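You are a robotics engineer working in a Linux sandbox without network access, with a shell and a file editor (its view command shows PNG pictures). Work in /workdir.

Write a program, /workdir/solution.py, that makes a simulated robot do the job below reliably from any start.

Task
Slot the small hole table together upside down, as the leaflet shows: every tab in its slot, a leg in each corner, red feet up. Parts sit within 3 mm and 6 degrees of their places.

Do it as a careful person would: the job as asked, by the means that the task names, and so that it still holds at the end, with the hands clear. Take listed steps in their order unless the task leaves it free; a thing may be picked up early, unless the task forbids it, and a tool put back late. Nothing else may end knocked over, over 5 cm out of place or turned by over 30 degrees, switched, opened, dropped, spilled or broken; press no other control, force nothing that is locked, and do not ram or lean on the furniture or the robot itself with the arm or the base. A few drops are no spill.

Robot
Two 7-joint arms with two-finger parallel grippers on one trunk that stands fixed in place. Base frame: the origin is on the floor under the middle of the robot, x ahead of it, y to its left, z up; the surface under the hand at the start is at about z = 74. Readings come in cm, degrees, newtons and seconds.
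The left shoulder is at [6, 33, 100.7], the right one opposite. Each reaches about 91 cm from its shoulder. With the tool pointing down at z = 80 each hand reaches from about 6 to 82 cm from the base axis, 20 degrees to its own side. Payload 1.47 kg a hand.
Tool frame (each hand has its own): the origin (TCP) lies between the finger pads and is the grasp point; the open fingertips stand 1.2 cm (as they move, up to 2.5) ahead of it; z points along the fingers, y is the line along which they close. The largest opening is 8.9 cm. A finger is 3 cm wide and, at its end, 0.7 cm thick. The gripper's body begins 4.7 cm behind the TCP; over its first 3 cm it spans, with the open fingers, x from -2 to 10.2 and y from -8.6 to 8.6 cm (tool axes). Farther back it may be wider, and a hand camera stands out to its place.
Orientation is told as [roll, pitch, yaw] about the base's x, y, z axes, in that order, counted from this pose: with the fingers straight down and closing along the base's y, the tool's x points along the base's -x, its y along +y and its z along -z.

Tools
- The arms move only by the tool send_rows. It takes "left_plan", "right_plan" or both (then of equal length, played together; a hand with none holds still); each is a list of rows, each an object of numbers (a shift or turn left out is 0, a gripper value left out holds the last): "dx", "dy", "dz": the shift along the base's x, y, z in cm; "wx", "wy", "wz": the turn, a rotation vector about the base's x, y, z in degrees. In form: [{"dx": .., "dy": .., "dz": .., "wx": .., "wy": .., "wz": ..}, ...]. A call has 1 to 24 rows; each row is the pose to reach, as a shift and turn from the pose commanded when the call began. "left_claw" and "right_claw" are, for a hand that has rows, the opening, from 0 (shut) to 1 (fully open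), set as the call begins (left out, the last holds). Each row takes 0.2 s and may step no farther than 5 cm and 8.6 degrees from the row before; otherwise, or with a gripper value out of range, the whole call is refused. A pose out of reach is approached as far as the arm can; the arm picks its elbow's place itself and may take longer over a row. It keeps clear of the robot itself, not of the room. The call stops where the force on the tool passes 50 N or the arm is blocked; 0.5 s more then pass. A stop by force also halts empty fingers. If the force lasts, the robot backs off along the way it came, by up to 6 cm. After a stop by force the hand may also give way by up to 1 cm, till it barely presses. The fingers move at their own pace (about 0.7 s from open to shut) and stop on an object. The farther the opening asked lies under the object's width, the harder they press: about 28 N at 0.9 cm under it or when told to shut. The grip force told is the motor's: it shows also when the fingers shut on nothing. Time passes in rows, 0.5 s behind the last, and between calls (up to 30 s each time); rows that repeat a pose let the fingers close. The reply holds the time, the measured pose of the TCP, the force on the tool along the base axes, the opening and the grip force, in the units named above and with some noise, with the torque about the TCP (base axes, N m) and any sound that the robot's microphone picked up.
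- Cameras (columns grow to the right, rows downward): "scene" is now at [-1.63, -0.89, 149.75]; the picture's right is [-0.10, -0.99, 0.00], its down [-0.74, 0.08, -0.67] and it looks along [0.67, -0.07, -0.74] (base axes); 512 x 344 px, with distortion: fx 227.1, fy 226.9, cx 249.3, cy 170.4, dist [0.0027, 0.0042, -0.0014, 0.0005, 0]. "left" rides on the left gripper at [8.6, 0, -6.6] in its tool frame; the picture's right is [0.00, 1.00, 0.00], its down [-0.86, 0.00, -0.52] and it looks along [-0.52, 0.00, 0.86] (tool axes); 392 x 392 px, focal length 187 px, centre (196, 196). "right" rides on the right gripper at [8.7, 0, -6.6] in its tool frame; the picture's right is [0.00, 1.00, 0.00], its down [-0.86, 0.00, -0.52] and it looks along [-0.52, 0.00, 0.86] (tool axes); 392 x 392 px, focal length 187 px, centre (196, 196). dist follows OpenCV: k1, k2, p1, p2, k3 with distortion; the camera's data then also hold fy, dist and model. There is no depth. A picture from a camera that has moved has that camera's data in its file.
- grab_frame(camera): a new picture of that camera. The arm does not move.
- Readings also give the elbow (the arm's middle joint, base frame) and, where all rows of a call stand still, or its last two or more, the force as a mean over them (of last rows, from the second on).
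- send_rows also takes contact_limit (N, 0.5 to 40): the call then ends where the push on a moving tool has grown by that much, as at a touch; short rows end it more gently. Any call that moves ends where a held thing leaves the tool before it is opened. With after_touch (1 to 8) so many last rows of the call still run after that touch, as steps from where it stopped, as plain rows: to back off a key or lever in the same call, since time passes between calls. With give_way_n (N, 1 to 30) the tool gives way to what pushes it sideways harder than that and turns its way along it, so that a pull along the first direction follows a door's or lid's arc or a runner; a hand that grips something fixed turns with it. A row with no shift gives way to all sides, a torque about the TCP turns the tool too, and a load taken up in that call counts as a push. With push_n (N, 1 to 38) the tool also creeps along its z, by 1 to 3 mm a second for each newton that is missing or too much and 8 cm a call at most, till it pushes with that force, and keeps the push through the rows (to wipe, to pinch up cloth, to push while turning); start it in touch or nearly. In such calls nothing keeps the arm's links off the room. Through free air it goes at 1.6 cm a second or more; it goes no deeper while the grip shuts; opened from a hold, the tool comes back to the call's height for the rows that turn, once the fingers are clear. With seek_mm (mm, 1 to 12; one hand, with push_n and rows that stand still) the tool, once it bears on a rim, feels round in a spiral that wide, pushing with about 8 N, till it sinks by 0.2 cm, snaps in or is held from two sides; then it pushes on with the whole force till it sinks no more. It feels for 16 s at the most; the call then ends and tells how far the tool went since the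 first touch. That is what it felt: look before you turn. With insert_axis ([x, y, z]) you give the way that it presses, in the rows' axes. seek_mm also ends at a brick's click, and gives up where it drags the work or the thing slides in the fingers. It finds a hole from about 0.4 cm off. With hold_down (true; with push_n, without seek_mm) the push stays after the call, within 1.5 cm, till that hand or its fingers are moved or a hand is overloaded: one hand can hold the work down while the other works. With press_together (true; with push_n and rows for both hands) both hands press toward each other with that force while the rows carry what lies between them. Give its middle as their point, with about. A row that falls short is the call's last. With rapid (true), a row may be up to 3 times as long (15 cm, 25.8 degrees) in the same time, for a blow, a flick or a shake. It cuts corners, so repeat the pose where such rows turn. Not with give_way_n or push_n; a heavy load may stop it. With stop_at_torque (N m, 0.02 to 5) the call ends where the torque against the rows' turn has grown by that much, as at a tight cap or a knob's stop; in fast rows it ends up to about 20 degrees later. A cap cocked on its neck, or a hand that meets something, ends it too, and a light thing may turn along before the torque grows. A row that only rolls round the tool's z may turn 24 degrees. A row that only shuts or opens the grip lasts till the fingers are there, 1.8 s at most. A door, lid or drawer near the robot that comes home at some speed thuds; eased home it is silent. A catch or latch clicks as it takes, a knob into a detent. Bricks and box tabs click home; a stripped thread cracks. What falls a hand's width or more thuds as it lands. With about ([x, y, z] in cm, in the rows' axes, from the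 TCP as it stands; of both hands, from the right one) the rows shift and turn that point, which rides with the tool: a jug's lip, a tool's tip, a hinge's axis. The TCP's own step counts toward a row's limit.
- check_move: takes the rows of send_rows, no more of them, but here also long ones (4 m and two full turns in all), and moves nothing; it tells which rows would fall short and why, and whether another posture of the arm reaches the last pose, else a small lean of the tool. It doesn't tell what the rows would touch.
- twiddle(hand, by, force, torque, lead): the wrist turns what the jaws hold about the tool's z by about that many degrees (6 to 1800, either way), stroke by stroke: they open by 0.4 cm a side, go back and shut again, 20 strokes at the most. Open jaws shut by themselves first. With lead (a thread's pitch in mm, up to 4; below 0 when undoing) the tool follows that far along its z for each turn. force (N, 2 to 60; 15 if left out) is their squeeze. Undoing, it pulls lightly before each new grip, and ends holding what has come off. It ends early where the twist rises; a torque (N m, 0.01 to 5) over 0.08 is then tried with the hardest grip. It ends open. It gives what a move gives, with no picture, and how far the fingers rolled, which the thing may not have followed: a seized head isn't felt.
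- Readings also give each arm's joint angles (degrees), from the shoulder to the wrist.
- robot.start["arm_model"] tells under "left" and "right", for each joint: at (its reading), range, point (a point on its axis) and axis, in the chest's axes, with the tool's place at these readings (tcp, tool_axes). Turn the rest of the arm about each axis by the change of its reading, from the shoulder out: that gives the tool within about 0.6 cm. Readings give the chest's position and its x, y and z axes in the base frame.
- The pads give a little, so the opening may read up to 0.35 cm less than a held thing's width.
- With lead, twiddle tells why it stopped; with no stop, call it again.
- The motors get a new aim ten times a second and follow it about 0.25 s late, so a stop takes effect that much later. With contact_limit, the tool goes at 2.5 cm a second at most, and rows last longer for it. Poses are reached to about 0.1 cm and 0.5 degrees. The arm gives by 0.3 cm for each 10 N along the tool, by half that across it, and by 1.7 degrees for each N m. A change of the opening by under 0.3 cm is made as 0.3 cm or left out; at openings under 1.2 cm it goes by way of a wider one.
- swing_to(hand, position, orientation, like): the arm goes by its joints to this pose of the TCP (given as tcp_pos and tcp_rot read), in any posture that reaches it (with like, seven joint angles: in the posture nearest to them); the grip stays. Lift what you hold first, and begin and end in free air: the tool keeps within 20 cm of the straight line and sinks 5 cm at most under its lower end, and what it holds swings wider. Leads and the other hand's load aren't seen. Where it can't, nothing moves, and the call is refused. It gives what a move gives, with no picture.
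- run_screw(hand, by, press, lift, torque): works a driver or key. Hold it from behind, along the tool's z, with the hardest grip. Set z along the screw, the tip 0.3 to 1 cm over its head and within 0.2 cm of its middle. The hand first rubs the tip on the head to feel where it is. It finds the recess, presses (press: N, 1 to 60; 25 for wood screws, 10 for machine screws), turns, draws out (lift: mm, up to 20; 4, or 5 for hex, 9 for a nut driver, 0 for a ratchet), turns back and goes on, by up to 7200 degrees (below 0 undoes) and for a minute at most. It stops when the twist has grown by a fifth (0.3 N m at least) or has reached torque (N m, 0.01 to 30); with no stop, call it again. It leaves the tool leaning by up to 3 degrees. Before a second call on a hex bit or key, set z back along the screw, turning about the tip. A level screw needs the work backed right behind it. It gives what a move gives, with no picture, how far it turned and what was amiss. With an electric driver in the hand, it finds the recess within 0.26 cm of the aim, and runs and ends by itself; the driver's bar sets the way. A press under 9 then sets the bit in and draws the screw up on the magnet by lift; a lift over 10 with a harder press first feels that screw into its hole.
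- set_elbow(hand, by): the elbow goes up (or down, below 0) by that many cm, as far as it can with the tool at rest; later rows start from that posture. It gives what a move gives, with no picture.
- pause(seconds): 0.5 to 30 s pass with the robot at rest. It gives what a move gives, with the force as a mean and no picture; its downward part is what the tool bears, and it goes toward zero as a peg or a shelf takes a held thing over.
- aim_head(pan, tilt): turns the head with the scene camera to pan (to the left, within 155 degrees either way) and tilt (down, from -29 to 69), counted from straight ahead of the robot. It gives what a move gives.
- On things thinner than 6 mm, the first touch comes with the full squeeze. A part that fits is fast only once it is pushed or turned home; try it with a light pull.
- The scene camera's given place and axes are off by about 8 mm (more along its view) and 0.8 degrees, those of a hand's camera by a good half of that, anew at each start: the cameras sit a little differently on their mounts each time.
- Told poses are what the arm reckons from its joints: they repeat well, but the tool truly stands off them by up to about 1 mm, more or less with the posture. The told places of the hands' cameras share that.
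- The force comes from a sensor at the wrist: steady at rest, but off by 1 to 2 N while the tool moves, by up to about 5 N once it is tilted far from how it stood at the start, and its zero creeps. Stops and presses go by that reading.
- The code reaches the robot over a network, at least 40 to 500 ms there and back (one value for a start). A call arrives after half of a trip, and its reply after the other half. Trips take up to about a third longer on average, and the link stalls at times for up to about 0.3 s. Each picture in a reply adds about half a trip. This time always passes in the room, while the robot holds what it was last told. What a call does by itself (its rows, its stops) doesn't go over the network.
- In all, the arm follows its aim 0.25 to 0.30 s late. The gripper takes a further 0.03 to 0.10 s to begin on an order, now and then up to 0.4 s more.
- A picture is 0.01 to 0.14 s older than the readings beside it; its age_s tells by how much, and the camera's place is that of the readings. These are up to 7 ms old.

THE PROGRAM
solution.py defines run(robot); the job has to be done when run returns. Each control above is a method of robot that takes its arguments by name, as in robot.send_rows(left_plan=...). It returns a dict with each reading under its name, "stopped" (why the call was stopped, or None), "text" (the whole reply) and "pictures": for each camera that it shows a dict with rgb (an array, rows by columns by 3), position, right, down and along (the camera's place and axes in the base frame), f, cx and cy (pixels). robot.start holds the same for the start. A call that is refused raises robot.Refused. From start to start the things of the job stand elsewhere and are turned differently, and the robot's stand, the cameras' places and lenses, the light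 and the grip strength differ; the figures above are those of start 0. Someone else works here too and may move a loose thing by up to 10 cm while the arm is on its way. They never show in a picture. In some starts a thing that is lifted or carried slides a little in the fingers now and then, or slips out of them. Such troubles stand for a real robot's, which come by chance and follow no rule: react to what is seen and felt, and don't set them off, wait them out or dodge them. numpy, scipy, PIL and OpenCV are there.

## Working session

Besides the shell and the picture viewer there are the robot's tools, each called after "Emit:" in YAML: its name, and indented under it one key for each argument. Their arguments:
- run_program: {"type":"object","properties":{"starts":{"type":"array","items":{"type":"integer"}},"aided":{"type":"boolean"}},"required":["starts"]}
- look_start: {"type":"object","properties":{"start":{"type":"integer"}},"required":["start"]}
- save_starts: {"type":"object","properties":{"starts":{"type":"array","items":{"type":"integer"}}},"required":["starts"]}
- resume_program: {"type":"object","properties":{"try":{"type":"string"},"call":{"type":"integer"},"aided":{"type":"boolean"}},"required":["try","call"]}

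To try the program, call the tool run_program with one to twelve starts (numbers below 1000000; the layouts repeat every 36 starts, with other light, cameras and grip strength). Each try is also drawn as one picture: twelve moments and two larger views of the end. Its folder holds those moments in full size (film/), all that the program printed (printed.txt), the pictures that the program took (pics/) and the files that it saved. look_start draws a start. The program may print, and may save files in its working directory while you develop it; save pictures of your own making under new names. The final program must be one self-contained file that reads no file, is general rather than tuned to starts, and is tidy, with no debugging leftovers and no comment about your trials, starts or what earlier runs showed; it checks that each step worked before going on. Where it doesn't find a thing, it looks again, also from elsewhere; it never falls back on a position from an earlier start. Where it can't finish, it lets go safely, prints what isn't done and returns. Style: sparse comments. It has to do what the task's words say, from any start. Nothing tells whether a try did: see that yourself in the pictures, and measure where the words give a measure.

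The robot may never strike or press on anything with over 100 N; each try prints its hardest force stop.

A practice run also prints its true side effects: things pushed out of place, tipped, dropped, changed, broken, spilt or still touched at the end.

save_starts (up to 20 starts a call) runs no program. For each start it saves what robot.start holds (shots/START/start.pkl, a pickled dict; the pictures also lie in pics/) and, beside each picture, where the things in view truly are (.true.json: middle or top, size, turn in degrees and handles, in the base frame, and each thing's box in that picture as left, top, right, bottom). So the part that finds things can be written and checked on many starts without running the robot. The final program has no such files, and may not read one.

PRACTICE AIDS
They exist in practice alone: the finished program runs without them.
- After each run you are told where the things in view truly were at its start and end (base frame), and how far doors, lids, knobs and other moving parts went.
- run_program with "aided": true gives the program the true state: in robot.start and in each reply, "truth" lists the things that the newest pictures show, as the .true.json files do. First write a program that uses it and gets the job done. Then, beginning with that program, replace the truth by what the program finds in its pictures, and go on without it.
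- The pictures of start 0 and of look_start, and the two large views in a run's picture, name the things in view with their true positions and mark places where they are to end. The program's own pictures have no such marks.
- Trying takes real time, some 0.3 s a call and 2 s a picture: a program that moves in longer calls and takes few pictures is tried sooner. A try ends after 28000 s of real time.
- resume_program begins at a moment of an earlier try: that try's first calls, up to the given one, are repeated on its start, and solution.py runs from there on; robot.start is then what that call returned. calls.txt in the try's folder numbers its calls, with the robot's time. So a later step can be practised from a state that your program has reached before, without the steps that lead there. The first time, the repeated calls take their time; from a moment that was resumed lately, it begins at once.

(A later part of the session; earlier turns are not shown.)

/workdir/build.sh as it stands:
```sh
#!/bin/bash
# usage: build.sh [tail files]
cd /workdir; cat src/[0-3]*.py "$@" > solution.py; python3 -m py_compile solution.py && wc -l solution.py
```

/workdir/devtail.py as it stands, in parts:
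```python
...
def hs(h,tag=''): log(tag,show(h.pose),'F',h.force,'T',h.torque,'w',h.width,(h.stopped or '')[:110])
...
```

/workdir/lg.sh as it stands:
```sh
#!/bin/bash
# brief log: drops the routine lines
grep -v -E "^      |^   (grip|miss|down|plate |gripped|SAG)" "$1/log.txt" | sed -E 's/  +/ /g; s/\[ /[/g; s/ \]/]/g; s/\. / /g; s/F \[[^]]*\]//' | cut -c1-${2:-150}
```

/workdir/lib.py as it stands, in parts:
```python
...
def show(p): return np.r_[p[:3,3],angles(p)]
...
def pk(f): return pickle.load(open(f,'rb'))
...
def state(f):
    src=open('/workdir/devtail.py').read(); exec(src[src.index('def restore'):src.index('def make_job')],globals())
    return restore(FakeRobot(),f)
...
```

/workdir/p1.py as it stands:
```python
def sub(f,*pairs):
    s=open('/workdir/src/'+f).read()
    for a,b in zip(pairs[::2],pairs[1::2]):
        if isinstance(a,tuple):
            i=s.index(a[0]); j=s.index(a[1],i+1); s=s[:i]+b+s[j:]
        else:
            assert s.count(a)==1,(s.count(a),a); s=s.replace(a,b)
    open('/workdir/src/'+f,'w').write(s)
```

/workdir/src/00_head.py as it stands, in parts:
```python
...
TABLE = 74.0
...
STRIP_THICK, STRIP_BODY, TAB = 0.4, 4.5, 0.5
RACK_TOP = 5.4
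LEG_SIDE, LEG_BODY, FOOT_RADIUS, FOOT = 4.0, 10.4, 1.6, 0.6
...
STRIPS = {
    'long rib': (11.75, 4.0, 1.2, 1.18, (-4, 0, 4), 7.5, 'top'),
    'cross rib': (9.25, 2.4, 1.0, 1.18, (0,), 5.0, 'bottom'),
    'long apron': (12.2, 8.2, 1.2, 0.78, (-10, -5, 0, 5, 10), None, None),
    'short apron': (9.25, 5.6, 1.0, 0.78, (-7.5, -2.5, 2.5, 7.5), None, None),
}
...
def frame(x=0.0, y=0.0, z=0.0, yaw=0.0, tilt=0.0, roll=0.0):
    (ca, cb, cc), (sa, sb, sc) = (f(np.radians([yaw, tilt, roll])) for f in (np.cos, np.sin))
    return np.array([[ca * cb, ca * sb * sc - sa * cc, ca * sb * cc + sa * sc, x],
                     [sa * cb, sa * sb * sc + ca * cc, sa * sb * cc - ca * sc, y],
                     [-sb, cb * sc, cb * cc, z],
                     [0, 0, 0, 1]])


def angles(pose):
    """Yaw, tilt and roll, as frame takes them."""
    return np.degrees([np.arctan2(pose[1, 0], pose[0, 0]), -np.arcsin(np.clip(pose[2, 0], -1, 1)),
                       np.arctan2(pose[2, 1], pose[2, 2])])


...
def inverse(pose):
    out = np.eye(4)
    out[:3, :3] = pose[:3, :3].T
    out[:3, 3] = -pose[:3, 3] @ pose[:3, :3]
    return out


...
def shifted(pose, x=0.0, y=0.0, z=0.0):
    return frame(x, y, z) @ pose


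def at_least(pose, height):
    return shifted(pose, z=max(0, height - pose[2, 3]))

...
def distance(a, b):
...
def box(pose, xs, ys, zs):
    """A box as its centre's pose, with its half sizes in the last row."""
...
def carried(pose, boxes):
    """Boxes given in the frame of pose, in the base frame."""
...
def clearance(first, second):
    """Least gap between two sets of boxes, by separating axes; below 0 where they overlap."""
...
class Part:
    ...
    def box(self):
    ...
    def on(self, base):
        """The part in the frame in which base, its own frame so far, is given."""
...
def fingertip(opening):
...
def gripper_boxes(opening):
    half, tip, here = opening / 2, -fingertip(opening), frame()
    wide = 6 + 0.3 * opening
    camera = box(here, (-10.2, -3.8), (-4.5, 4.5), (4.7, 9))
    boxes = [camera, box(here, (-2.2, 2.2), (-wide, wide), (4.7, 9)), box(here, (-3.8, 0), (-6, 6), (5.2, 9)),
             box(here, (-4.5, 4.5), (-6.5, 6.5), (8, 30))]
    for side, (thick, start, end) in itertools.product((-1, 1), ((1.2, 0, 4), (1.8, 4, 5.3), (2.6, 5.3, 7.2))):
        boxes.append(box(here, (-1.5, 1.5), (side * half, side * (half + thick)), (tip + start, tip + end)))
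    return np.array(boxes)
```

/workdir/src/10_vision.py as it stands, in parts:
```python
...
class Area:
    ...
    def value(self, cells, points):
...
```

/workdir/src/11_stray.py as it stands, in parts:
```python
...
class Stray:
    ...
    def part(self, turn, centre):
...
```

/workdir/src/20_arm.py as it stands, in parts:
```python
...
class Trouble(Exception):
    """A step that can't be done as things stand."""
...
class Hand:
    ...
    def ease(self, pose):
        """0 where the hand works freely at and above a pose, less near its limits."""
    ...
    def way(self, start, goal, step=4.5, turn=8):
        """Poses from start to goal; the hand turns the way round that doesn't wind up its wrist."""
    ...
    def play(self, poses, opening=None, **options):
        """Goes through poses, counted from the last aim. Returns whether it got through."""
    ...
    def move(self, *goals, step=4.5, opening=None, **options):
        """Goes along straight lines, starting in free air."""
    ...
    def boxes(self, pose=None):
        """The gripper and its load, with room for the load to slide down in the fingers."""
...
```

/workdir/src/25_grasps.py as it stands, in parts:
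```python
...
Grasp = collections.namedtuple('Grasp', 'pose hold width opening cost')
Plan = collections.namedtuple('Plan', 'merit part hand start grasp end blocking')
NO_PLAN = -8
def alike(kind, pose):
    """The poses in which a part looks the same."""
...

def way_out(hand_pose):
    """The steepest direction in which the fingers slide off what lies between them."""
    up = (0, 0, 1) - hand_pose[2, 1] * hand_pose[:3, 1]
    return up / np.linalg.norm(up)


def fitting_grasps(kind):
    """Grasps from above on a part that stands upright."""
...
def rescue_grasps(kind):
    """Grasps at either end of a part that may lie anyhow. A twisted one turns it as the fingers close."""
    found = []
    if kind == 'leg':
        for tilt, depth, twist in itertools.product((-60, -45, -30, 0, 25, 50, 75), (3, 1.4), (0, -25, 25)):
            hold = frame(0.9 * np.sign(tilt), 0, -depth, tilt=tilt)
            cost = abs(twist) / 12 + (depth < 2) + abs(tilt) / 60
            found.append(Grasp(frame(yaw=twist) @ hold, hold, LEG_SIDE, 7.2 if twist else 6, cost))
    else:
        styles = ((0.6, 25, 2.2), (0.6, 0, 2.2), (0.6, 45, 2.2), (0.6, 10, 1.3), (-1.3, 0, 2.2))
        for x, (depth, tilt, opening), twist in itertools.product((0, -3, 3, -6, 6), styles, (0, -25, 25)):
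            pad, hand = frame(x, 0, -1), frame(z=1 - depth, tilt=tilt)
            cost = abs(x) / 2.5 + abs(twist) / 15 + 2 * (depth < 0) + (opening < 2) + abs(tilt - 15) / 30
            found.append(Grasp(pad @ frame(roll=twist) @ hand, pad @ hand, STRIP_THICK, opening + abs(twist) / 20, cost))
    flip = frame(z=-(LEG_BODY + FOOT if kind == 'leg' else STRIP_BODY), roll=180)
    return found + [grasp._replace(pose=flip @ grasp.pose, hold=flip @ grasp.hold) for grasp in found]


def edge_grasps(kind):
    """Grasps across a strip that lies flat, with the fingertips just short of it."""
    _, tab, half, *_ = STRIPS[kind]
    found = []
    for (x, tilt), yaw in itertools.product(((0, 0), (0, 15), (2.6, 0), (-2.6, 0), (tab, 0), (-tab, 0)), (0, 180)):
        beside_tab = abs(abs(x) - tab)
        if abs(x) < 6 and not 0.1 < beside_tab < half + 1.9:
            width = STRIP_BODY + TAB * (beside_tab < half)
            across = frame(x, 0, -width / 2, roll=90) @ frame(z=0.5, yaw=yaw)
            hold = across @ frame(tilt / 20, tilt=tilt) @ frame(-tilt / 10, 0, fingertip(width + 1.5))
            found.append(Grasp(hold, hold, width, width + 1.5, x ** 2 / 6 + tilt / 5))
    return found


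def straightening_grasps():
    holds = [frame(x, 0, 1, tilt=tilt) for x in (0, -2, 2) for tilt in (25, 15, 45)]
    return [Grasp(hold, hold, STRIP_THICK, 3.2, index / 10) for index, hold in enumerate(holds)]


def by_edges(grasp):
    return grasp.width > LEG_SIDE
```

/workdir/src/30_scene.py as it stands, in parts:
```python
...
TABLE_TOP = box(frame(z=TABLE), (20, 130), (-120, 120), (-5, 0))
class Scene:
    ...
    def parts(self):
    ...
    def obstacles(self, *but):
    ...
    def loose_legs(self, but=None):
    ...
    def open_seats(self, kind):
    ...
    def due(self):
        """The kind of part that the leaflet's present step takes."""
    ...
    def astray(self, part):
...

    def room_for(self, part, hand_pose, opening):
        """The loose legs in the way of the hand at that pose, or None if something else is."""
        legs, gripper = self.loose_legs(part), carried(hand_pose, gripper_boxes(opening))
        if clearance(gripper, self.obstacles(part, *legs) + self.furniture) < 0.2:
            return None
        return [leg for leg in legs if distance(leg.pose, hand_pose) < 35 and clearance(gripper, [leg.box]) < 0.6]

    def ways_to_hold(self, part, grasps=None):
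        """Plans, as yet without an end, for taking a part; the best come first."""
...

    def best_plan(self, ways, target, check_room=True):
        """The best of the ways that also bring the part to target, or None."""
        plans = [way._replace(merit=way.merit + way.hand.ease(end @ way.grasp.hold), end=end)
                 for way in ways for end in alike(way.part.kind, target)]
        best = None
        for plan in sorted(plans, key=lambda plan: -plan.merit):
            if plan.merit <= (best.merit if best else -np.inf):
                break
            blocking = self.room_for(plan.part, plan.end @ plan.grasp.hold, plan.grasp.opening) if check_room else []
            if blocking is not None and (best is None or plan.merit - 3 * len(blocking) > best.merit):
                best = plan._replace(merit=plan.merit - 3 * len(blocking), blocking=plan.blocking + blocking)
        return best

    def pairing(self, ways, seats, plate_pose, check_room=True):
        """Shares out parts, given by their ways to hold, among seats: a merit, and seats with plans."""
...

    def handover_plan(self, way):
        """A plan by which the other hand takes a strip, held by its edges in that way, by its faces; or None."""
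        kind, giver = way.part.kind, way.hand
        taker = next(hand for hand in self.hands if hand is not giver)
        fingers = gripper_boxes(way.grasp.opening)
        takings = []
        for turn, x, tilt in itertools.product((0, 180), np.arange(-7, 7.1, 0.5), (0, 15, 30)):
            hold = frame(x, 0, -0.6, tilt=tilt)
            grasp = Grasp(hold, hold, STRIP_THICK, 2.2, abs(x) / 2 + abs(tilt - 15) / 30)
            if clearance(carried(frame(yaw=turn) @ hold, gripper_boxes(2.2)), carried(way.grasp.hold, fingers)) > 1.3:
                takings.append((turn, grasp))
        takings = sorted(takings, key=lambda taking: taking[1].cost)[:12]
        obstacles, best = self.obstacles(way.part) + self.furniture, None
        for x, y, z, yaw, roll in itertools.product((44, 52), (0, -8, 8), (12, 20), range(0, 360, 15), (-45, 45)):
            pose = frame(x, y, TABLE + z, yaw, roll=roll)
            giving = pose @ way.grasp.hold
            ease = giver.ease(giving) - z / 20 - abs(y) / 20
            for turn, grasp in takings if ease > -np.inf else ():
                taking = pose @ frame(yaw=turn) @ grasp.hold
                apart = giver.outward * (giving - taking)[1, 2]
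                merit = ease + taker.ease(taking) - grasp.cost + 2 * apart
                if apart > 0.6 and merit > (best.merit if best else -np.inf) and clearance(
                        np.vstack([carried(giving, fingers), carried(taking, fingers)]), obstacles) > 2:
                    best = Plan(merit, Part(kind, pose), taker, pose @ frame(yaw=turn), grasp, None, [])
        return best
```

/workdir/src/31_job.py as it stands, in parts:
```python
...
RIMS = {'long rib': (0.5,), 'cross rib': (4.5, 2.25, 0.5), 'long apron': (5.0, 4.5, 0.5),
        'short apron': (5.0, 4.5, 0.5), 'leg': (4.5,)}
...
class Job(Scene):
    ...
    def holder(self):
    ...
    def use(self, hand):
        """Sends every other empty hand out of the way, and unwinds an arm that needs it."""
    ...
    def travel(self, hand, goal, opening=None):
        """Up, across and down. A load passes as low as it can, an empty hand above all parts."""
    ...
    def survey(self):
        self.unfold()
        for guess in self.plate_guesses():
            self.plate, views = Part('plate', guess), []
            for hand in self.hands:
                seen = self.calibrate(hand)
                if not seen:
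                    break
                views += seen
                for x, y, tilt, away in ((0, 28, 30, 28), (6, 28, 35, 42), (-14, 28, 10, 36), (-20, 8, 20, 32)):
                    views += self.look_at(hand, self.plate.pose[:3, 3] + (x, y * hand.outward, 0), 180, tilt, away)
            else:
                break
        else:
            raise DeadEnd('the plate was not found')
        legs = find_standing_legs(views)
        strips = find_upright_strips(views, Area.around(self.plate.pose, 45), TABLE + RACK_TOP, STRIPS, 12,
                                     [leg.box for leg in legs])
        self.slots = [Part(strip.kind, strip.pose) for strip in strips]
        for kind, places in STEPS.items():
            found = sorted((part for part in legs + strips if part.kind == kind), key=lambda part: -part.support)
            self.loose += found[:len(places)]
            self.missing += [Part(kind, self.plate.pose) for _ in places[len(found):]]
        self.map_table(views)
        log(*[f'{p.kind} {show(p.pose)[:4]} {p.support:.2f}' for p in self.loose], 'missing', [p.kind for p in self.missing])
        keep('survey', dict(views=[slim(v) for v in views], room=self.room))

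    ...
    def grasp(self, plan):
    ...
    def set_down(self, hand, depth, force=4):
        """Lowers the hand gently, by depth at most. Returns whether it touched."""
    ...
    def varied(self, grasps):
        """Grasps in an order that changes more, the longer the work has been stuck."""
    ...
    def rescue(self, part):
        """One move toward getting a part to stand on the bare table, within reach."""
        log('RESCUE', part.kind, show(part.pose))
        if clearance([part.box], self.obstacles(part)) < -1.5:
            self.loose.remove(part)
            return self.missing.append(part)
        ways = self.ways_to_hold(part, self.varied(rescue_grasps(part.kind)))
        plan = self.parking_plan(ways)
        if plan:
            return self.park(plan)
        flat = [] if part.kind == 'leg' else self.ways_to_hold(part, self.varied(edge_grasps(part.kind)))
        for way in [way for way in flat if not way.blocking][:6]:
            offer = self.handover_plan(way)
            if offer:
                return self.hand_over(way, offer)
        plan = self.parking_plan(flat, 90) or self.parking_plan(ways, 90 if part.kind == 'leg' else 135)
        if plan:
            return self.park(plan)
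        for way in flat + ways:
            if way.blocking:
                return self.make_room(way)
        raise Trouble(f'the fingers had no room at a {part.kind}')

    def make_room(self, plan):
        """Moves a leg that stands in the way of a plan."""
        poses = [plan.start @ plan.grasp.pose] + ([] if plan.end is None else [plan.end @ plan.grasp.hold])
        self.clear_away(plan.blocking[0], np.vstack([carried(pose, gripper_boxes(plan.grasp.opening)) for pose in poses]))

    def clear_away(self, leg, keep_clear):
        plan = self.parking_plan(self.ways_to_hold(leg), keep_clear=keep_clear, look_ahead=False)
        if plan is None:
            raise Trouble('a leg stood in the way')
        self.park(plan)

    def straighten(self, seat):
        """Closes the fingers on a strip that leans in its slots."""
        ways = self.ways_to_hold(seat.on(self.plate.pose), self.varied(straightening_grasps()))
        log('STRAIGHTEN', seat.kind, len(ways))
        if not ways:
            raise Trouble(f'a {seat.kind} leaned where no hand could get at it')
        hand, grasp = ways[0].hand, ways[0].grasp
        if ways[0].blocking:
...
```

```bash
cd /workdir && python3 - <<'E'
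from p1 import sub
sub('31_job.py',"TABLE + RACK_TOP, STRIPS, 12,","TABLE + RACK_TOP, STRIPS, 20,")
E
cat > drop.py <<'E'
from lib import *
def points(h):
    P=[]
    for a in range(3):
        b,c=[i for i in range(3) if i!=a]
        t=np.linspace(-h[a],h[a],max(2,int(2*h[a]/0.3)+1))
        for u,v in itertools.product(*[(-1,1) if h[i]<1 else (-1,-.33,.33,1) if a==h.argmax() else (-1,1) for i in (b,c)]):
            if abs(u)<1 and abs(v)<1: continue
            p=np.zeros((len(t),3)); p[:,a]=t; p[:,b]=u*h[b]; p[:,c]=v*h[c]; P.append(p)
    return np.vstack(P)
def cross(a,b): return a[...,[1,2,0]]*b[...,[2,0,1]]-a[...,[2,0,1]]*b[...,[1,2,0]]
def fall(part,statics,v,w,mu=.6):
    b=part.box; h=b[3,:3].copy(); R=b[:3,:3].copy(); c=b[:3,3].copy(); P=points(h); S=np.array(statics)
    I=np.array([h[1]**2+h[2]**2,h[0]**2+h[2]**2,h[0]**2+h[1]**2])/3; dt=1.5e-4; calm=0
    for it in range(900):
        W=P@R.T+c; near=np.nonzero((np.abs(np.einsum('bi,bij->bj',c-S[:,:3,3],S[:,:3,:3]))-S[:,3,:3]).max(1)<np.linalg.norm(h)+.5)[0]
        L=np.einsum('bpi,bij->bpj',W-S[near,None,:3,3],S[near,:3,:3]); bi,pi=np.nonzero((np.abs(L)-S[near,None,3,:3]).max(2)<.3)
        B=S[near[bi]]; Q=P[pi]; BR,Bc,Bh=B[:,:3,:3],B[:,:3,3],B[:,3,:3]
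        for _ in range(10):
            F=np.array([0,0,-981.]); T=np.zeros(3)
            if len(Q):
                r=Q@R.T; l=np.einsum('pi,pij->pj',r+c-Bc,BR); d=Bh-np.abs(l); m=np.nonzero(d.min(1)>0)[0]
                if len(m):
                    ax=d[m].argmin(1); dep=d[m,ax]; n=BR[m,:,ax]*np.sign(l[m,ax])[:,None]; r=r[m]; vp=v+cross(w,r); vn=(vp*n).sum(1)
                    N=np.maximum(0,1.2e6*dep-1300*vn)/len(m); vt=vp-vn[:,None]*n; s=np.sqrt((vt*vt).sum(1))+1e-9
                    f=N[:,None]*n-vt*np.minimum(mu*N/s,1500/len(m))[:,None]; F=F+f.sum(0); T=cross(r,f).sum(0)
            v=v+F*dt; wb=w@R; wb=wb+dt*((T@R)-cross(wb,I*wb))/I; w=R@wb; c=c+v*dt
            x,y,z=w*dt; K=np.array([[0,-z,y],[z,0,-x],[-y,x,0]]); R=R+K@R+.5*K@K@R
        calm=calm+1 if np.linalg.norm(v)<1.5 and np.linalg.norm(w)<.15 else 0
        if calm>60: break
    R=Rotation.from_matrix(R).as_matrix(); pose=frame(*c-R@Part(part.kind,frame()).centre); pose[:3,:3]=R
    return pose
def statics(J):
    S=[TABLE_TOP]
    for p in J.parts():
        b=p.box
        if p.kind=='plate': b=box(p.pose,(-12.8,12.8),(-10.3,10.3),(-3,0))
        S.append(b)
    for long in (True,False):
        sl=[s for s in J.slots if ('long' in s.kind)==long]; x=np.mean([s.pose[0,3] for s in sl]); ys=[s.pose[1,3] for s in sl]; y=min(ys)+5.1; bar=6 if long else 7.75
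        f=frame(x,y,TABLE)
        S+=[box(f,(u-.6,u+.6),(-6.6,6.6),(-3,2.3)) for u in (-bar,bar)]+[box(f,(-bar,bar),(u-.6,u+.6),(-3,.5)) for u in (-3.4,3.4)]
    return S
if __name__=='__main__':
    rng=np.random.default_rng(int(sys.argv[1])); out=[]
    files=[f for r in sys.argv[2:] for f in sorted(glob.glob(f'runs/{r}/state*.pkl'))]
    for f in files:
        J=state(f); kind=J.due()
        if kind is None or J.missing or J.holder() or any(map(J.astray,J.loose)): continue
        pairs=[p for p in J.pairing([J.ways_to_hold(p) for p in J.loose if p.kind==kind],J.open_seats(kind),J.plate.pose)[1] if p[1] and not p[1].blocking]
        if not pairs: continue
        seat,plan=max(pairs,key=lambda p:p[1].merit); hand=plan.hand; J.loose.remove(plan.part)
        hand.held=Part(kind,inverse(plan.grasp.hold)); hand.width=plan.grasp.width
        a,b=shifted(plan.start@plan.grasp.hold,z=2),shifted(plan.end@plan.grasp.hold,z=RIMS[kind][0]+3)
        obs=J.obstacles()+[TABLE_TOP]
        for z in np.arange(min(a[2,3],b[2,3]),TABLE+35):
            s,e=at_least(a,z),at_least(b,z)
            if all(clearance(hand.boxes(p),obs)>1 for p in [s]+hand.way(s,e,2)): break
        path=hand.way(a,s,.5)+hand.way(s,e,.5)+hand.way(e,b,.5)+[b]*6; S=statics(J)
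        for _ in range(5):
            i=rng.integers(len(path)-1); d=(path[i+1]-path[i])[:3,3]; part=hand.held.on(path[i]); part.pose=part.pose@frame(0,0,-.5,0,rng.normal(0,5),rng.normal(0,2))
            pose=fall(part,S,d/(np.linalg.norm(d)+1e-6)*rng.uniform(0,22),rng.normal(0,.5,3),rng.uniform(.4,.9))
            out.append((f,kind,plan.part.pose,pose)); pickle.dump(out,open(f'drops{sys.argv[1]}.pkl','wb'))
            print(f[5:],kind,show(pose),flush=True)
E
(OMP_NUM_THREADS=1 nohup python3 drop.py 1 030_start41 025_start40 025_start83 030_start98 > drop1.txt 2>&1 &) ; (OMP_NUM_THREADS=1 nohup python3 drop.py 2 025_start62 025_start75 025_start77 025_start84 025_start41 > drop2.txt 2>&1 &); sleep 60; cat drop1.txt | head -30; head -5 drop2.txt
```

```text
030_start41/state0047.pkl long rib [ 53.09  14.61  74.83 117.61   0.02  89.97]
030_start41/state0047.pkl long rib [ 52.62  14.01  74.83 116.26   0.02  89.98]
030_start41/state0047.pkl long rib [ 62.05  32.67  81.3  179.13  -0.    -0.07]
030_start41/state0047.pkl long rib [  54.66   15.78   75.49  128.39   -4.12 -175.44]
030_start41/state0047.pkl long rib [  56.12   15.13   77.36  135.51  -12.5  -101.53]
030_start41/state0092.pkl long rib [ 51.18  10.45  74.8  124.2    0.01 -90.  ]
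030_start41/state0092.pkl long rib [ 50.13   9.5   74.8  114.57   0.01 -90.01]
030_start41/state0092.pkl long rib [ 61.42  16.91  78.13 123.41 -12.95  81.63]
030_start41/state0092.pkl long rib [ 49.18   7.18  74.8  101.86   0.   -90.01]
030_start41/state0092.pkl long rib [ 58.39  18.89  80.39 149.6    6.09 -79.94]
030_start41/state0128.pkl long rib [63.08  3.33 79.6  81.57  0.   -1.01]
030_start41/state0128.pkl long rib [  51.69   42.77   79.   -179.76   -0.      1.11]
030_start41/state0128.pkl long rib [ 52.4   42.3   79.   174.7    0.    -0.28]
030_start41/state0128.pkl long rib [ 61.47   9.64  79.6  100.46   0.     0.07]
030_start41/state0128.pkl long rib [ 53.42  29.36  79.65 159.67  14.05 -57.09]
030_start41/state0164.pkl cross rib [  61.96  -13.66   75.47 -164.83   -7.9   -91.62]
030_start41/state0164.pkl cross rib [ 62.25  -8.22  78.53 175.38   0.    27.35]
030_start41/state0164.pkl cross rib [ 61.18   7.43  79.3  174.18  -0.    90.  ]
030_start41/state0164.pkl cross rib [ 60.51  12.01  79.3  167.68  -0.    90.01]
030_start41/state0164.pkl cross rib [ 60.56  14.65  79.3  173.89  -0.    90.  ]
030_start41/state0253.pkl cross rib [  62.26  -20.1    81.3  -174.86   -0.     -0.06]
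030_start41/state0253.pkl cross rib [ 55.91  -7.83  79.3  168.01  -0.   -90.03]
030_start41/state0253.pkl cross rib [ 58.86   1.85  79.3  171.26  -0.    90.  ]
030_start41/state0253.pkl cross rib [ 56.95  -2.83  84.1  166.74  -0.     0.48]
030_start41/state0253.pkl cross rib [ 55.3   -7.72  79.3  165.09  -0.   -90.02]
030_start41/state0293.pkl long apron [  60.86   17.76   79.34 -171.58    1.47  -52.09]
030_start41/state0293.pkl long apron [ 44.05   7.18  77.06  97.79  13.57 -90.01]
030_start41/state0293.pkl long apron [  61.69   22.49   81.3  -171.48    0.     -0.89]
030_start41/state0293.pkl long apron [ 51.36  11.43  79.31 122.36   0.54 -90.02]
030_start41/state0293.pkl long apron [ 44.61   7.04  77.14  92.09  13.97 -90.01]
025_start62/state0047.pkl long rib [62.43  5.95 79.66 93.6  -0.   -0.03]
025_start62/state0047.pkl long rib [ 64.84  22.22  79.57 162.38  -0.01 -90.05]
025_start62/state0047.pkl long rib [ 68.09  35.36  76.5  175.67   0.    90.03]
025_start62/state0047.pkl long rib [ 58.78   8.38  74.86 110.76   0.   -90.  ]
025_start62/state0047.pkl long rib [62.23  5.72 79.66 94.61  0.    0.2 ]
```

```bash
cd /workdir && cp -r src src_v5 && python3 - <<'E'
from p1 import sub
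sub('00_head.py',"""    for side, (thick, start, end) in itertools.product((-1, 1), ((1.2, 0, 4), (1.8, 4, 5.3), (2.6, 5.3, 7.2))):
""","""    finger = (0.9, 0, 1.2), (1.2, 1.2, 4), (1.8, 4, 5.3), (2.6, 5.3, 7.2)
    for side, (thick, start, end) in itertools.product((-1, 1), finger):
""")
sub('25_grasps.py',
("def edge_grasps(kind):","def straightening_grasps"),'''def edge_grasps(kind):
    """Grasps across a strip that lies about flat, with the fingertips just short of its lower edge."""
    if kind == 'leg':
        return []
    _, tab, half, *_ = STRIPS[kind]
    found = []
    for x, tilt, twist, yaw in itertools.product(np.arange(-6, 6.1, 1.5), (0, 15, -15, 30), (0, -12, 12, -25, 25), (0, 180)):
        overlap = half + 1.5 - abs(abs(x) - tab)
        breadth = STRIP_BODY + TAB * (overlap > 0)
        width, drop = np.abs(frame(roll=twist)[1:3, 1:3]) @ (breadth, STRIP_THICK / 2)
        across = frame(x, 0, -breadth / 2, roll=90 + twist) @ frame(z=0.6 - drop / 2, yaw=yaw)
        hold = across @ frame(tilt / 25, tilt=tilt) @ frame(-1.5 * np.sign(tilt), 0, fingertip(width + 1.3))
        cost = x ** 2 / 10 + abs(tilt) / 8 + abs(twist) / 12 + 2 * (-0.4 < overlap < 0.6)
        found.append(Grasp(hold, hold, width, width + 1.3, cost))
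    return found


''',
"    return grasp.width > LEG_SIDE","    return abs(grasp.hold[2, 1]) > 0.5",
"itertools.product((0, -3, 3, -6, 6), styles, (0, -25, 25))","itertools.product(np.arange(-7.5, 7.6, 1.5), styles, (0, -25, 25))")
sub('30_scene.py',
("    def room_for(self","    def best_plan"),'''    def room_for(self, part, hand_pose, grasp):
        """The loose legs in the way of the hand as it grips at that pose, or None if something else is."""
        half, tip = grasp.opening / 2, -fingertip(grasp.opening)
        shape = [*gripper_boxes(grasp.opening), box(frame(), (-1.5, 1.5), (-half, half), (tip, tip + 7))]
        legs, gripper = self.loose_legs(part), carried(hand_pose, shape)
        fixed = self.obstacles(part, *legs) + self.furniture[1:]
        if clearance(gripper, fixed + [TABLE_TOP]) < 0.2:
            return None
        if by_edges(grasp) and clearance(carried(hand_pose @ frame(z=-0.5), shape), fixed) < -0.05:
            return None
        return [leg for leg in legs if distance(leg.pose, hand_pose) < 35 and clearance(gripper, [leg.box]) < 0.6]

    def ways_to_hold(self, part, grasps=None):
        """Plans, as yet without an end, for taking a part; the best come first."""
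        ways = []
        for pose, grasp in itertools.product(alike(part.kind, part.pose), fitting_grasps(part.kind) if grasps is None else grasps):
            eases = [(hand.ease(pose @ grasp.pose), hand) for hand in self.hands]
            eases = [(ease, hand) for ease, hand in eases if ease > -np.inf]
            blocking = self.room_for(part, pose @ grasp.pose, grasp) if eases else None
            if blocking is not None:
                ways += [Plan(ease - grasp.cost - 3 * len(blocking), part, hand, pose, grasp, None, blocking) for ease, hand in eases]
        return sorted(ways, key=lambda way: -way.merit)

''',
"plan.end @ plan.grasp.hold, plan.grasp.opening) if check_room","plan.end @ plan.grasp.hold, plan.grasp) if check_room")
E
cat p1.py; wc -l drop1.txt drop2.txt
```

```text
def sub(f,*pairs):
    s=open('/workdir/src/'+f).read()
    for a,b in zip(pairs[::2],pairs[1::2]):
        if isinstance(a,tuple):
            i=s.index(a[0]); j=s.index(a[1],i+1); s=s[:i]+b+s[j:]
        else:
            assert s.count(a)==1,(s.count(a),a); s=s.replace(a,b)
    open('/workdir/src/'+f,'w').write(s)
  192 drop1.txt
  197 drop2.txt
  389 total
```

```bash
cd /workdir && python3 - <<'E'
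from p1 import sub
sub('25_grasps.py',"cost = x ** 2 / 10 + abs(tilt) / 8","cost = x ** 2 * (10 + abs(tilt)) / 100 + abs(tilt) / 8",
"def straightening_grasps",'''def pressing_poses(part):
    """Poses, with their costs, in which the closed fingertips bear on a part from above."""
    shape, found = part.box, []
    fingers, order = gripper_boxes(0)[4:], np.argsort(-shape[3, :3])
    for along, across, turn, tilt in itertools.product(np.linspace(-0.85, 0.85, 7), (0, -0.7, 0.7), range(0, 360, 90), (0, 25)):
        point = shape[:3, 3] + shape[:3, order[:2]] @ (shape[3, order[:2]] * (along, across))
        pose = frame(*point + (0, 0, 4), lie(part) + turn, tilt) @ frame(-tilt / 20, 0, fingertip(0))
        for _ in range(4):
            pose = shifted(pose, z=-clearance(carried(pose, fingers), [shape]))
        found.append((pose, abs(along) + abs(across) + tilt / 50 + (pose[2, 3] - shape[2, 3]) / 2))
    return found


def lie(part):
    """The heading of a part's length."""
    x, y = part.pose[:2, 2 if part.kind == 'leg' else 0]
    return np.degrees(np.arctan2(y, x))


def straightening_grasps''')
sub('30_scene.py',"    def handover_plan(self, way):",'''    def shove_plan(self, part, chance):
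        """How to draw a part into the open under closed fingertips: a hand, its pose, and the shift; or None."""
        others = self.obstacles(part) + self.furniture[1:]
        snug = min(clearance([part.box], others), 0.6) - 0.2
        long_half = part.box[:3, :3] @ (part.box[3, :3] * (part.box[3, :3] > 5))
        shifts = []
        for turn, length in itertools.product(range(0, 360, 30), (1.5, 3, 6, 10, 15)):
            shift = length * frame(yaw=lie(part) + turn)[:2, 0]
            steps = [shifted(frame(), *share * shift) for share in np.linspace(0, 1, int(length) + 2)]
            end = part.on(steps[-1])
            bare = self.area.value(self.room, end.centre + np.outer((0, -0.8, 0.8), long_half))
            if bare[0] > 4 and bare.min() > 1 and clearance([part.on(step).box for step in steps], others) > snug:
                resting, part.pose = part.pose, end.pose
                ways = self.ways_to_hold(part, cheapest(edge_grasps(part.kind), 24) + cheapest(rescue_grasps(part.kind), 24))
                part.pose = resting
                merit = max([NO_PLAN] + [way.merit for way in ways]) + min(clearance([end.box], others), 3) - length / 8
                shifts.append((merit + 2 * chance.random(), steps))
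        presses = [(pose, cost) for pose, cost in pressing_poses(part) if pose[2, 3] < np.inf]
        fingers = gripper_boxes(0)
        for _, steps in sorted(shifts, key=lambda shift: -shift[0]):
            plans = [(min(hand.ease(pose), hand.ease(steps[-1] @ pose)) - cost, hand, pose)
                     for pose, cost in presses for hand in self.hands]
            for merit, hand, pose in sorted(plans, key=lambda plan: -plan[0]):
                if merit > -np.inf and clearance(np.vstack([carried(step @ pose, fingers) for step in steps]), others) > 0.2:
                    return hand, pose, steps[-1]
        return None

    def handover_plan(self, way):''')
sub('25_grasps.py',"def way_out(hand_pose):",'''def cheapest(grasps, count):
    return sorted(grasps, key=lambda grasp: grasp.cost)[:count]


def way_out(hand_pose):''')
E
cat > t20.py <<'E'
from lib import *
from mont import mont
D=[d for f in sys.argv[1].split(',') for d in pk(f'drops{f}.pkl')]
idx=[int(a) for a in sys.argv[2:]] or range(len(D))
def setup(i):
    f,kind,p0,pose=D[i]; J=state(f); J.loose=[p for p in J.loose if distance(p.pose,p0)>.1]; part=Part(kind,pose); J.loose.append(part)
    for h in J.hands: h.held=None
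    return J,part
def decide(J,part):
    out=[]
    J.park=lambda plan: out.append(('park%d'%round(abs(angles(plan.end)[2])),plan))
    J.hand_over=lambda way,offer: out.append(('hand',way))
    J.make_room=lambda way: out.append(('room',way))
    J.shove=lambda part,*plan: out.append(('shove',plan))
    if not J.astray(part): return 'ok',None
    try: J.rescue(part)
    except Trouble: return 'STUCK',None
    return out[0] if out else ('overlap',None)
def log(*a): pass
if __name__=='__main__':
  for i in idx:
    J,part=setup(i); t=time.time(); what,plan=decide(J,part); s=''
    if what=='shove': s='shift %s'%plan[2][:2,3]
    elif plan: s='%s merit %.1f grasp %s'%(plan.hand.side,plan.merit,show(plan.grasp.pose).round(1))
    print(i,what,part.kind,show(part.pose).round(0),s,'%.0fs'%(time.time()-t),flush=True)
E
python3 - <<'E'
import sys; sys.path.insert(0,'/workdir')
from p1 import sub
sub('31_job.py',"""        flat = [] if part.kind == 'leg' else self.ways_to_hold(part, self.varied(edge_grasps(part.kind)))
""","""        flat = self.ways_to_hold(part, self.varied(edge_grasps(part.kind)))
""","""                return self.make_room(way)
        raise Trouble(f'the fingers had no room at a {part.kind}')
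""","""                return self.make_room(way)
        plan = self.shove_plan(part, self.chance)
        if plan is None:
            raise Trouble(f'the fingers had no room at a {part.kind}')
        self.shove(part, *plan)

    def shove(self, part, hand, pose, shift):
        \"\"\"Draws a part along under the closed fingertips.\"\"\"
        log('SHOVE', hand.side, show(pose), shift[:2, 3])
        self.use(hand)
        self.travel(hand, shifted(pose, z=2), 0)
        if self.set_down(hand, 3, 3):
            hand.move(shifted(hand.pose, z=-0.3))
            hs(hand, '   pressed')
            start = hand.pose
            hand.play(hand.way(hand.aim, shift @ hand.aim, 0.5), contact_limit=15)
            hs(hand, '   shoved')
            part.pose = shifted(part.pose, *(hand.pose - start)[:2, 3])
        hand.move(shifted(hand.pose, z=3), step=1)
        self.doubt = part.centre
""")
E
wc -l drop?.txt; pgrep -f drop.py; (OMP_NUM_THREADS=1 timeout 560 python3 t20.py 1 > c1.txt 2>&1 &); OMP_NUM_THREADS=1 timeout 300 python3 t20.py 2 > c2.txt 2>&1; cat c1.txt c2.txt | awk '{print $2}' | sort | uniq -c; tail -5 c1.txt
```

```text
  228 drop1.txt
  233 drop2.txt
  461 total
8006
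8008
      2 STUCK
     85 cross
    156 hand
     51 leg
    204 long
     82 ok
      1 overlap
    162 park0
      8 park135
      1 park45
     10 park72
      1 park90
      5 room
     43 short
     37 shove
RESCUE long apron [ 72.38  23.22  76.66 137.79  -5.92  75.91]
227 hand long apron [ 72.  23.  77. 138.  -6.  76.] left merit -2.0 grasp [ -4.5  -2.5  -2.2 180.   -0.  -90. ] 1s
228 ok long apron [  66.   29.   81. -169.    0.   -0.]  0s
RESCUE long apron [ 67.42   8.61  79.23 125.34 -18.62 -75.91]
229 park0 long apron [ 67.   9.  79. 125. -19. -76.] right merit -6.0 grasp [ -4.5   1.    1.1   0.   -0.  -25. ] 0s
```

```bash
cd /workdir && sleep 100; pkill -f drop.py; wc -l drop?.txt; grep -hE "^[0-9]+ (STUCK|shove|overlap|park(135|45|72|90)|room)" c1.txt | cut -c1-130; echo; grep -hE "^[0-9]+ (STUCK|shove|overlap|park(135|45|72|90)|room)" c2.txt | cut -c1-130; cat c1.txt c2.txt | grep -E "^[0-9]+ " | awk '{print $NF}' | sort -n | uniq -c | tr '\n' ' '
```

```text
  260 drop1.txt
  345 drop2.txt
  605 total
32 shove long apron [73.  1. 74. 80. -0. 90.] shift [ 2.6  14.77] 2s
36 shove short apron [ 59.  -8.  76. 168.   0.  72.] shift [-9.78  2.07] 2s
37 room short apron [ 55. -13.  76. 165.  -3. -69.] right merit -12.0 grasp [ 4.5 -1.   1.1  0.  -0.  25. ] 2s
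54 shove long rib [  73.   27.   80. -178.   -2.  -50.] shift [0.71 1.32] 2s
59 shove long rib [  72.   27.   80. -179.   -1.  -51.] shift [1.28 0.78] 2s
64 shove long rib [  72.   34.   76. -180.    0.   90.] shift [-0.74 -1.3 ] 1s
68 shove long rib [81. 12. 75. 92.  0. 90.] shift [-5.28  2.84] 2s
89 park135 long apron [  48.    6.   74.  111.    1. -154.] left merit -3.7 grasp [  1.5  -0.   -5.8   0.   -0.  180. ] 8s
92 shove long apron [77. 11. 74. 98.  0. 90.] shift [ 0.92 -1.18] 1s
94 shove long apron [77. 10. 74. 96. -0. 90.] shift [1.21 0.89] 1s
100 park135 short apron [  71.   -6.   74.  177.    0. -144.] left merit -6.9 grasp [  6.   -1.   -5.6   0.   -0.  155. ] 10s
105 STUCK leg [ 48.  15.  76. 109. -90. 170.]  0s
109 park45 leg [ 54.  25.  74. -34.   0. 180.] right merit -1.2 grasp [  0.9   0.   -8.    0.  -75.  180. ] 4s
110 room leg [ 51.  23.  76. 118.   0. -90.] left merit -4.2 grasp [  0.9   0.   -8.    0.  -75.  180. ] 0s
117 shove leg [ 62.  -5.  77. 168.  27.  86.] shift [ -9.65 -11.48] 1s
119 shove leg [  69.  -20.   76. -174.    0.  -90.] shift [1.21 0.89] 1s
121 shove leg [  67.   24.   77. -104.  -55.  -90.] shift [-5.82  1.46] 0s
131 shove long rib [ 55.  22.  80. 179.   1. -51.] shift [-10.     0.13] 2s
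132 shove long rib [  53.   17.   75.  178.    0. -110.] shift [ 0.69 -1.33] 2s
134 shove long rib [ 51.   8.  75. 180.  -0. -90.] shift [-1.3  -0.74] 2s
148 park90 long apron [  49.   -6.   74. -171.    0.  -96.] left merit -6.9 grasp [  4.8  -2.8  -2.2 -15.   -0.   90. ] 1s
158 park135 short apron [  61.    0.   76. -170.  -10. -166.] left merit -3.1 grasp [ -1.5  -0.   -5.8   0.   -0.  180. ] 1s
171 shove leg [ 54.  10.  77.  57. -90. 111.] shift [-2.01 -2.22] 0s
174 room leg [ 42.  31.  76. 155.  -0.  90.] left merit -4.2 grasp [ 0.9  0.  -3.   0.  75.   0. ] 0s
179 park72 leg [  42.   12.   76. -174.   -0.  123.] right merit -1.5 grasp [ -0.9   0.   -9.6  -0.   30.  180. ] 1s
195 shove long rib [  68.   23.   80. -179.   -1.  -52.] shift [-15.   -0.3] 1s
210 shove cross rib [ 66.  -6.  75. 180.  -0.  75.] shift [-10.     0.09] 1s
222 shove long apron [ 47.   6.  74.  94.   0. -90.] shift [-2.99 -0.22] 1s

15 shove cross rib [  66.   -8.   74. -178.    0.  117.] shift [1.27 0.79] 2s
19 shove cross rib [  67.   -6.   75. -177.    0.   83.] shift [ 1.33 -0.69] 1s
26 shove cross rib [  67.   -6.   75. -179.   -0.   83.] shift [3.   0.07] 1s
28 park135 cross rib [  67.   18.   77. -177.    9.  166.] left merit -2.5 grasp [  0.   -0.   -5.8   0.   -0.  180. ] 5s
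48 park135 short apron [  66.   18.   75. -176.    0.  180.] left merit -2.8 grasp [  0.   -0.   -5.8   0.   -0.  180. ] 3s
53 shove long rib [ 61.  26.  80. 180.   1.  43.] shift [-10.     0.06] 1s
58 shove long rib [  63.   22.   80. -175.   -4.  -54.] shift [0.64 1.36] 1s
78 shove cross rib [  62.  -24.   80. -178.    0.  -52.] shift [1.39 2.66] 2s
81 shove long apron [  61.   18.   74. -178.    0.   90.] shift [0.7  1.33] 1s
85 shove long apron [  62.   12.   79. -178.    0.  -27.] shift [2.79 5.31] 2s
95 park135 short apron [ 64. -10.  75. 172.   5. 125.] right merit -2.5 grasp [  0.   -0.   -5.8   0.   -0.  180. ] 2s
96 shove short apron [80.  2. 74. 86.  0. 96.] shift [-0.43 -5.98] 1s
98 shove short apron [80.  2. 74. 86.  1. 96.] shift [-0.37 -5.99] 1s
99 park135 short apron [ 63.  -9.  75. 175.   1. 115.] right merit -4.2 grasp [   0.     1.    -5.6    0.    -0.  -155. ] 2s
101 park72 leg [  62.   19.   76. -111.   -3. -112.] left merit -0.6 grasp [ -0.9   0.   -8.   -0.   30.  180. ] 2s
102 room leg [  49.  -20.   77.  144.   15. -101.] left merit -3.8 grasp [ -0.9   0.   -8.   -0.   45.  180. ] 0s
103 STUCK leg [ 81.  -1.  76. -74. -90.  89.]  0s
105 park72 leg [ 73.   7.  81. 173.   0.  90.] right merit -0.8 grasp [ -0.9   0.   -8.   -0.   45.  180. ] 2s
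108 park72 leg [  83.   -2.   76.   16.  -57. -180.] right merit -0.5 grasp [ -0.9   0.   -8.   -0.   30.  180. ] 2s
109 shove leg [ 69. -11.  76.  85.  -0.  90.] shift [-14.95   1.23] 1s
110 park72 leg [  53.   24.   76. -174.   -0.   90.] right merit -1.0 grasp [ -0.9   0.   -8.   -0.   60.  180. ] 2s
111 park72 leg [ 61.   1.  77.  34. -23. 122.] right merit -1.8 grasp [ -0.9   0.   -9.6  -0.   45.  180. ] 2s
116 park72 leg [ 65.  -5.  80.  69. -55. 110.] left merit -2.8 grasp [ -0.8  -0.4  -8.   25.   45.  180. ] 2s
126 shove long rib [ 62.  29.  80. 176.  -3.  53.] shift [ 2.49 -1.67] 2s
127 shove long rib [ 62.  29.  80. 179.  -0.  51.] shift [ 1.47 -2.62] 2s
135 shove cross rib [ 60.  -8.  75. 170.  -0.  82.] shift [-9.85  1.75] 1s
140 shove long apron [  62.   23.   76. -179.    0.  -90.] shift [-0.16 15.  ] 2s
144 shove long apron [ 43.   7.  74.  80.  -0. -90.] shift [-2.95  0.53] 1s
155 room short apron [ 55. -13.  76. 172.   1. -64.] right merit -12.0 grasp [ 4.5 -1.   1.1  0.  -0.  25. ] 0s
160 park72 leg [ 53.  32.  76. -21.   0. -90.] left merit -1.0 grasp [ -0.9   0.   -8.   -0.   60.  180. ] 1s
166 shove leg [  57.    9.   77. -140.  -90.   50.] shift [0.74 1.3 ] 0s
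168 park72 leg [ 63.   9.  80. 108. -38. 105.] right merit -1.0 grasp [ -0.9   0.   -8.   -0.   60.  180. ] 2s
169 park72 leg [  62.    6.   77.  171.   59. -167.] right merit -2.7 grasp [ -0.9   0.   -9.6  -0.   60.  180. ] 2s
172 shove long rib [  62.   29.   76. -180.    0.   90.] shift [-10.    -0.02] 1s
182 overlap long rib [ 64.  21.  77. 178. -11. -89.]  0s
192 park135 cross rib [ 63. -11.  75. 175.   4. 141.] right merit -5.8 grasp [   1.5    1.    -5.6    0.    -0.  -155. ] 1s
212 shove long rib [  62.   29.   76. -180.   -0.  -90.] shift [-5.01  8.66] 2s
    168 0s     262 1s      30 2s       1 3s       1 4s       1 5s       1 8s       1 10s 
```

```bash
cd /workdir && cat > rs.sh <<'E'
#!/bin/bash
# rs.sh run call [extra python] : build with a resume state
cd /workdir; printf "RESUME='/workdir/runs/%s/state%04d.pkl'\n%s\n" $1 $2 "$3" > /tmp/tail.py; ./build.sh devtail.py /tmp/tail.py
E
chmod +x rs.sh; ./rs.sh 030_start41 508; sed -n '506,510p' runs/030_start41/calls.txt | cut -c1-150
```

```text
2098 solution.py
506 809.6 s grab_frame
507 811.7 s send_rows
508 811.8 s grab_frame
509 817.9 s send_rows
510 819.7 s send_rows
```

Emit:
resume_program:
  try: "030_start41"
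  call: 508

```text
start 41: the program ran to its end; ended at 1001 s after 115 calls; force stops 0; side effects: none; picture: runs/031_start41/film.png
truly, at the start (base frame, cm): slotted hole plate middle [58.2, 4.4, 74.3], turned -100.0 degrees; long rib middle [62.0, 32.6, 76.9], turned 0.0 degrees; long apron middle [62.0, 29.2, 76.9], turned 0.0 degrees; long rib middle [62.0, 25.8, 76.9], turned 0.0 degrees; long apron middle [62.0, 22.4, 76.9], turned 0.0 degrees; cross rib middle [62.0, -13.4, 76.9], turned 0.0 degrees; short apron middle [62.0, -16.8, 76.9], turned 0.0 degrees; cross rib middle [62.0, -20.2, 76.9], turned 0.0 degrees; short apron middle [62.0, -23.6, 76.9], turned 0.0 degrees; square tube leg middle [54.4, -29.9, 79.5], turned 66.0 degrees; square tube leg middle [64.3, -29.0, 79.5], turned 61.0 degrees; square tube leg middle [44.1, 26.4, 79.5], turned 51.0 degrees; square tube leg middle [48.9, -14.5, 79.5], turned -178.0 degrees
truly, at the end (base frame, cm): slotted hole plate middle [58.2, 4.4, 74.3], turned -100.0 degrees; long rib middle [63.1, 3.6, 76.6], turned -100.0 degrees; long apron middle [67.5, 2.8, 76.6], turned -100.0 degrees; long rib middle [53.3, 5.4, 76.6], turned -100.0 degrees; long apron middle [48.8, 6.2, 76.6], turned -100.0 degrees; cross rib middle [59.5, 11.8, 76.6], turned -10.0 degrees; short apron middle [56.0, -7.7, 76.6], turned -10.0 degrees; cross rib middle [56.8, -2.9, 76.6], turned -10.0 degrees; short apron middle [59.6, -11.1, 75.4], turned -10.0 degrees; square tube leg middle [38.3, -37.7, 79.5], turned -180.0 degrees; square tube leg middle [44.3, -27.5, 79.5], turned 0.0 degrees; square tube leg middle [44.1, 26.4, 79.5], turned 51.0 degrees; square tube leg middle [44.2, -19.6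, 79.5], turned 180.0 degrees; blue hose middle [48.5, 54.6, 74.5]; knurled nut middle [52.6, -53.0, 74.8], turned -90.0 degrees; knurled nut middle [52.6, -60.0, 74.8], turned -90.0 degrees
Setback: the fingers missed the short apron
Setback: the fingers missed the short apron
Setback: the fingers missed the short apron
Setback: the fingers missed the short apron
Not done: 1 x short apron, 4 x leg (dev: repeated the fingers missed the short apron).
```

```bash
cd /workdir && ./lg.sh runs/031_start41 170 | grep -v -E "review|check|miss \[|plate \[" | head -32; grep gripped runs/031_start41/log.txt | head -4;  ls runs/031_start41/pics | grep png | sort -n | head -12 | tr '\n' ' '
```

```text
== call 508
RESCUE short apron [59.4 -13.56 76.57 168.53 -2.12 -64.2]
SHOVE right [59.81 -11.35 78.63 168.53 -0 0.] [-1.47 0.3]
 pressed [59.91 -11.21 78.29 168.6 0.1 -0.2]  T [-0.03 0.19 0.] w 0.0 
 shoved [58.48 -10.88 78.24 168.6 0.2 -0.3]  T [0 0.14 -0.01] w 0.0 
 CHECK short apron True 0.69 -9
 FOUND ('short apron', array([58.9 , -13.41, 76.75, 167.4 , -0.03, -58.66]), 0.72, 0.64)
== call 526
RESCUE short apron [58.9 -13.41 76.75 167.4 -0.03 -58.66]
park at [42.19 10.44 79 -90 -0 0.]
take short apron right [58.9 -13.41 76.75 167.4 -0.03 -58.66] grasp [0 -0.97 1.08 0 -0 25.] merit -4.2
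 seen [-0.02 -0.07 0.01 0.12 0.38 0.32] 0.8 122
 seen [-0.01 0.03 -0.03 -0.11 -0.31 -0.02] 0.7 105
TROUBLE the fingers missed the short apron
== call 546
RESCUE short apron [58.99 -13.36 76.77 167.9 -0.03 -58.53]
park at [42.19 10.44 79 -90 -0 0.]
take short apron right [58.99 -13.36 76.77 167.9 -0.03 -58.53] grasp [0 -0.97 1.08 0 -0 25.] merit -4.2
 seen [-0.01 -0.03 -0.01 0.04 0.08 0.06] 0.73 112
 seen [-0 0.02 -0.02 -0.05 -0.12 0.03] 0.7 105
TROUBLE the fingers missed the short apron
 PLATE SEARCHED [58.19 4.41 74.59 79.52 -0 0.]
== call 566
RESCUE short apron [59.03 -13.31 76.73 168.35 -0.01 -58.73]
park at [42.19 10.44 79 -90 -0 0.]
take short apron right [59.03 -13.31 76.73 168.35 -0.01 -58.73] grasp [0 -0.97 1.08 0 -0 25.] merit -4.3
 seen [-0.02 -0.05 0.02 -0.02 0.17 0.06] 0.75 114
 seen [0 0 -0 -0.01 -0.1 0.12] 0.68 103
TROUBLE the fingers missed the short apron
== call 587
RESCUE short apron [59.12 -13.26 76.76 169.04 -0.17 -58.59]
park at [42.19 10.44 79 -90 -0 0.]
   gripped -2.4 [ 58.89 -13.63  78.45 167.2    0.5  -34.1 ] F [-0.3  0.7  3.7] T [ 0.21 -0.05  0.14] w 0.68 
   gripped -2.4 [ 58.89 -13.63  78.45 167.2    0.5  -34.1 ] F [-0.3  0.7  3.7] T [ 0.21 -0.05  0.14] w 0.68 
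   gripped -2.1 [ 58.88 -13.73  78.38 168.1    0.   -34.  ] F [0.2 0.9 3.3] T [ 0.18 -0.01  0.21] w 0.68 
   gripped -2.1 [ 58.88 -13.73  78.38 168.1    0.   -34.  ] F [0.2 0.9 3.3] T [ 0.18 -0.01  0.21] w 0.68 
560_right.png 571_right.png 573_right.png 575_right.png 577_right.png 579_right.png 583_right.png 586_right.png 591_right.png 594_right.png 596_right.png 598_right.png 
```

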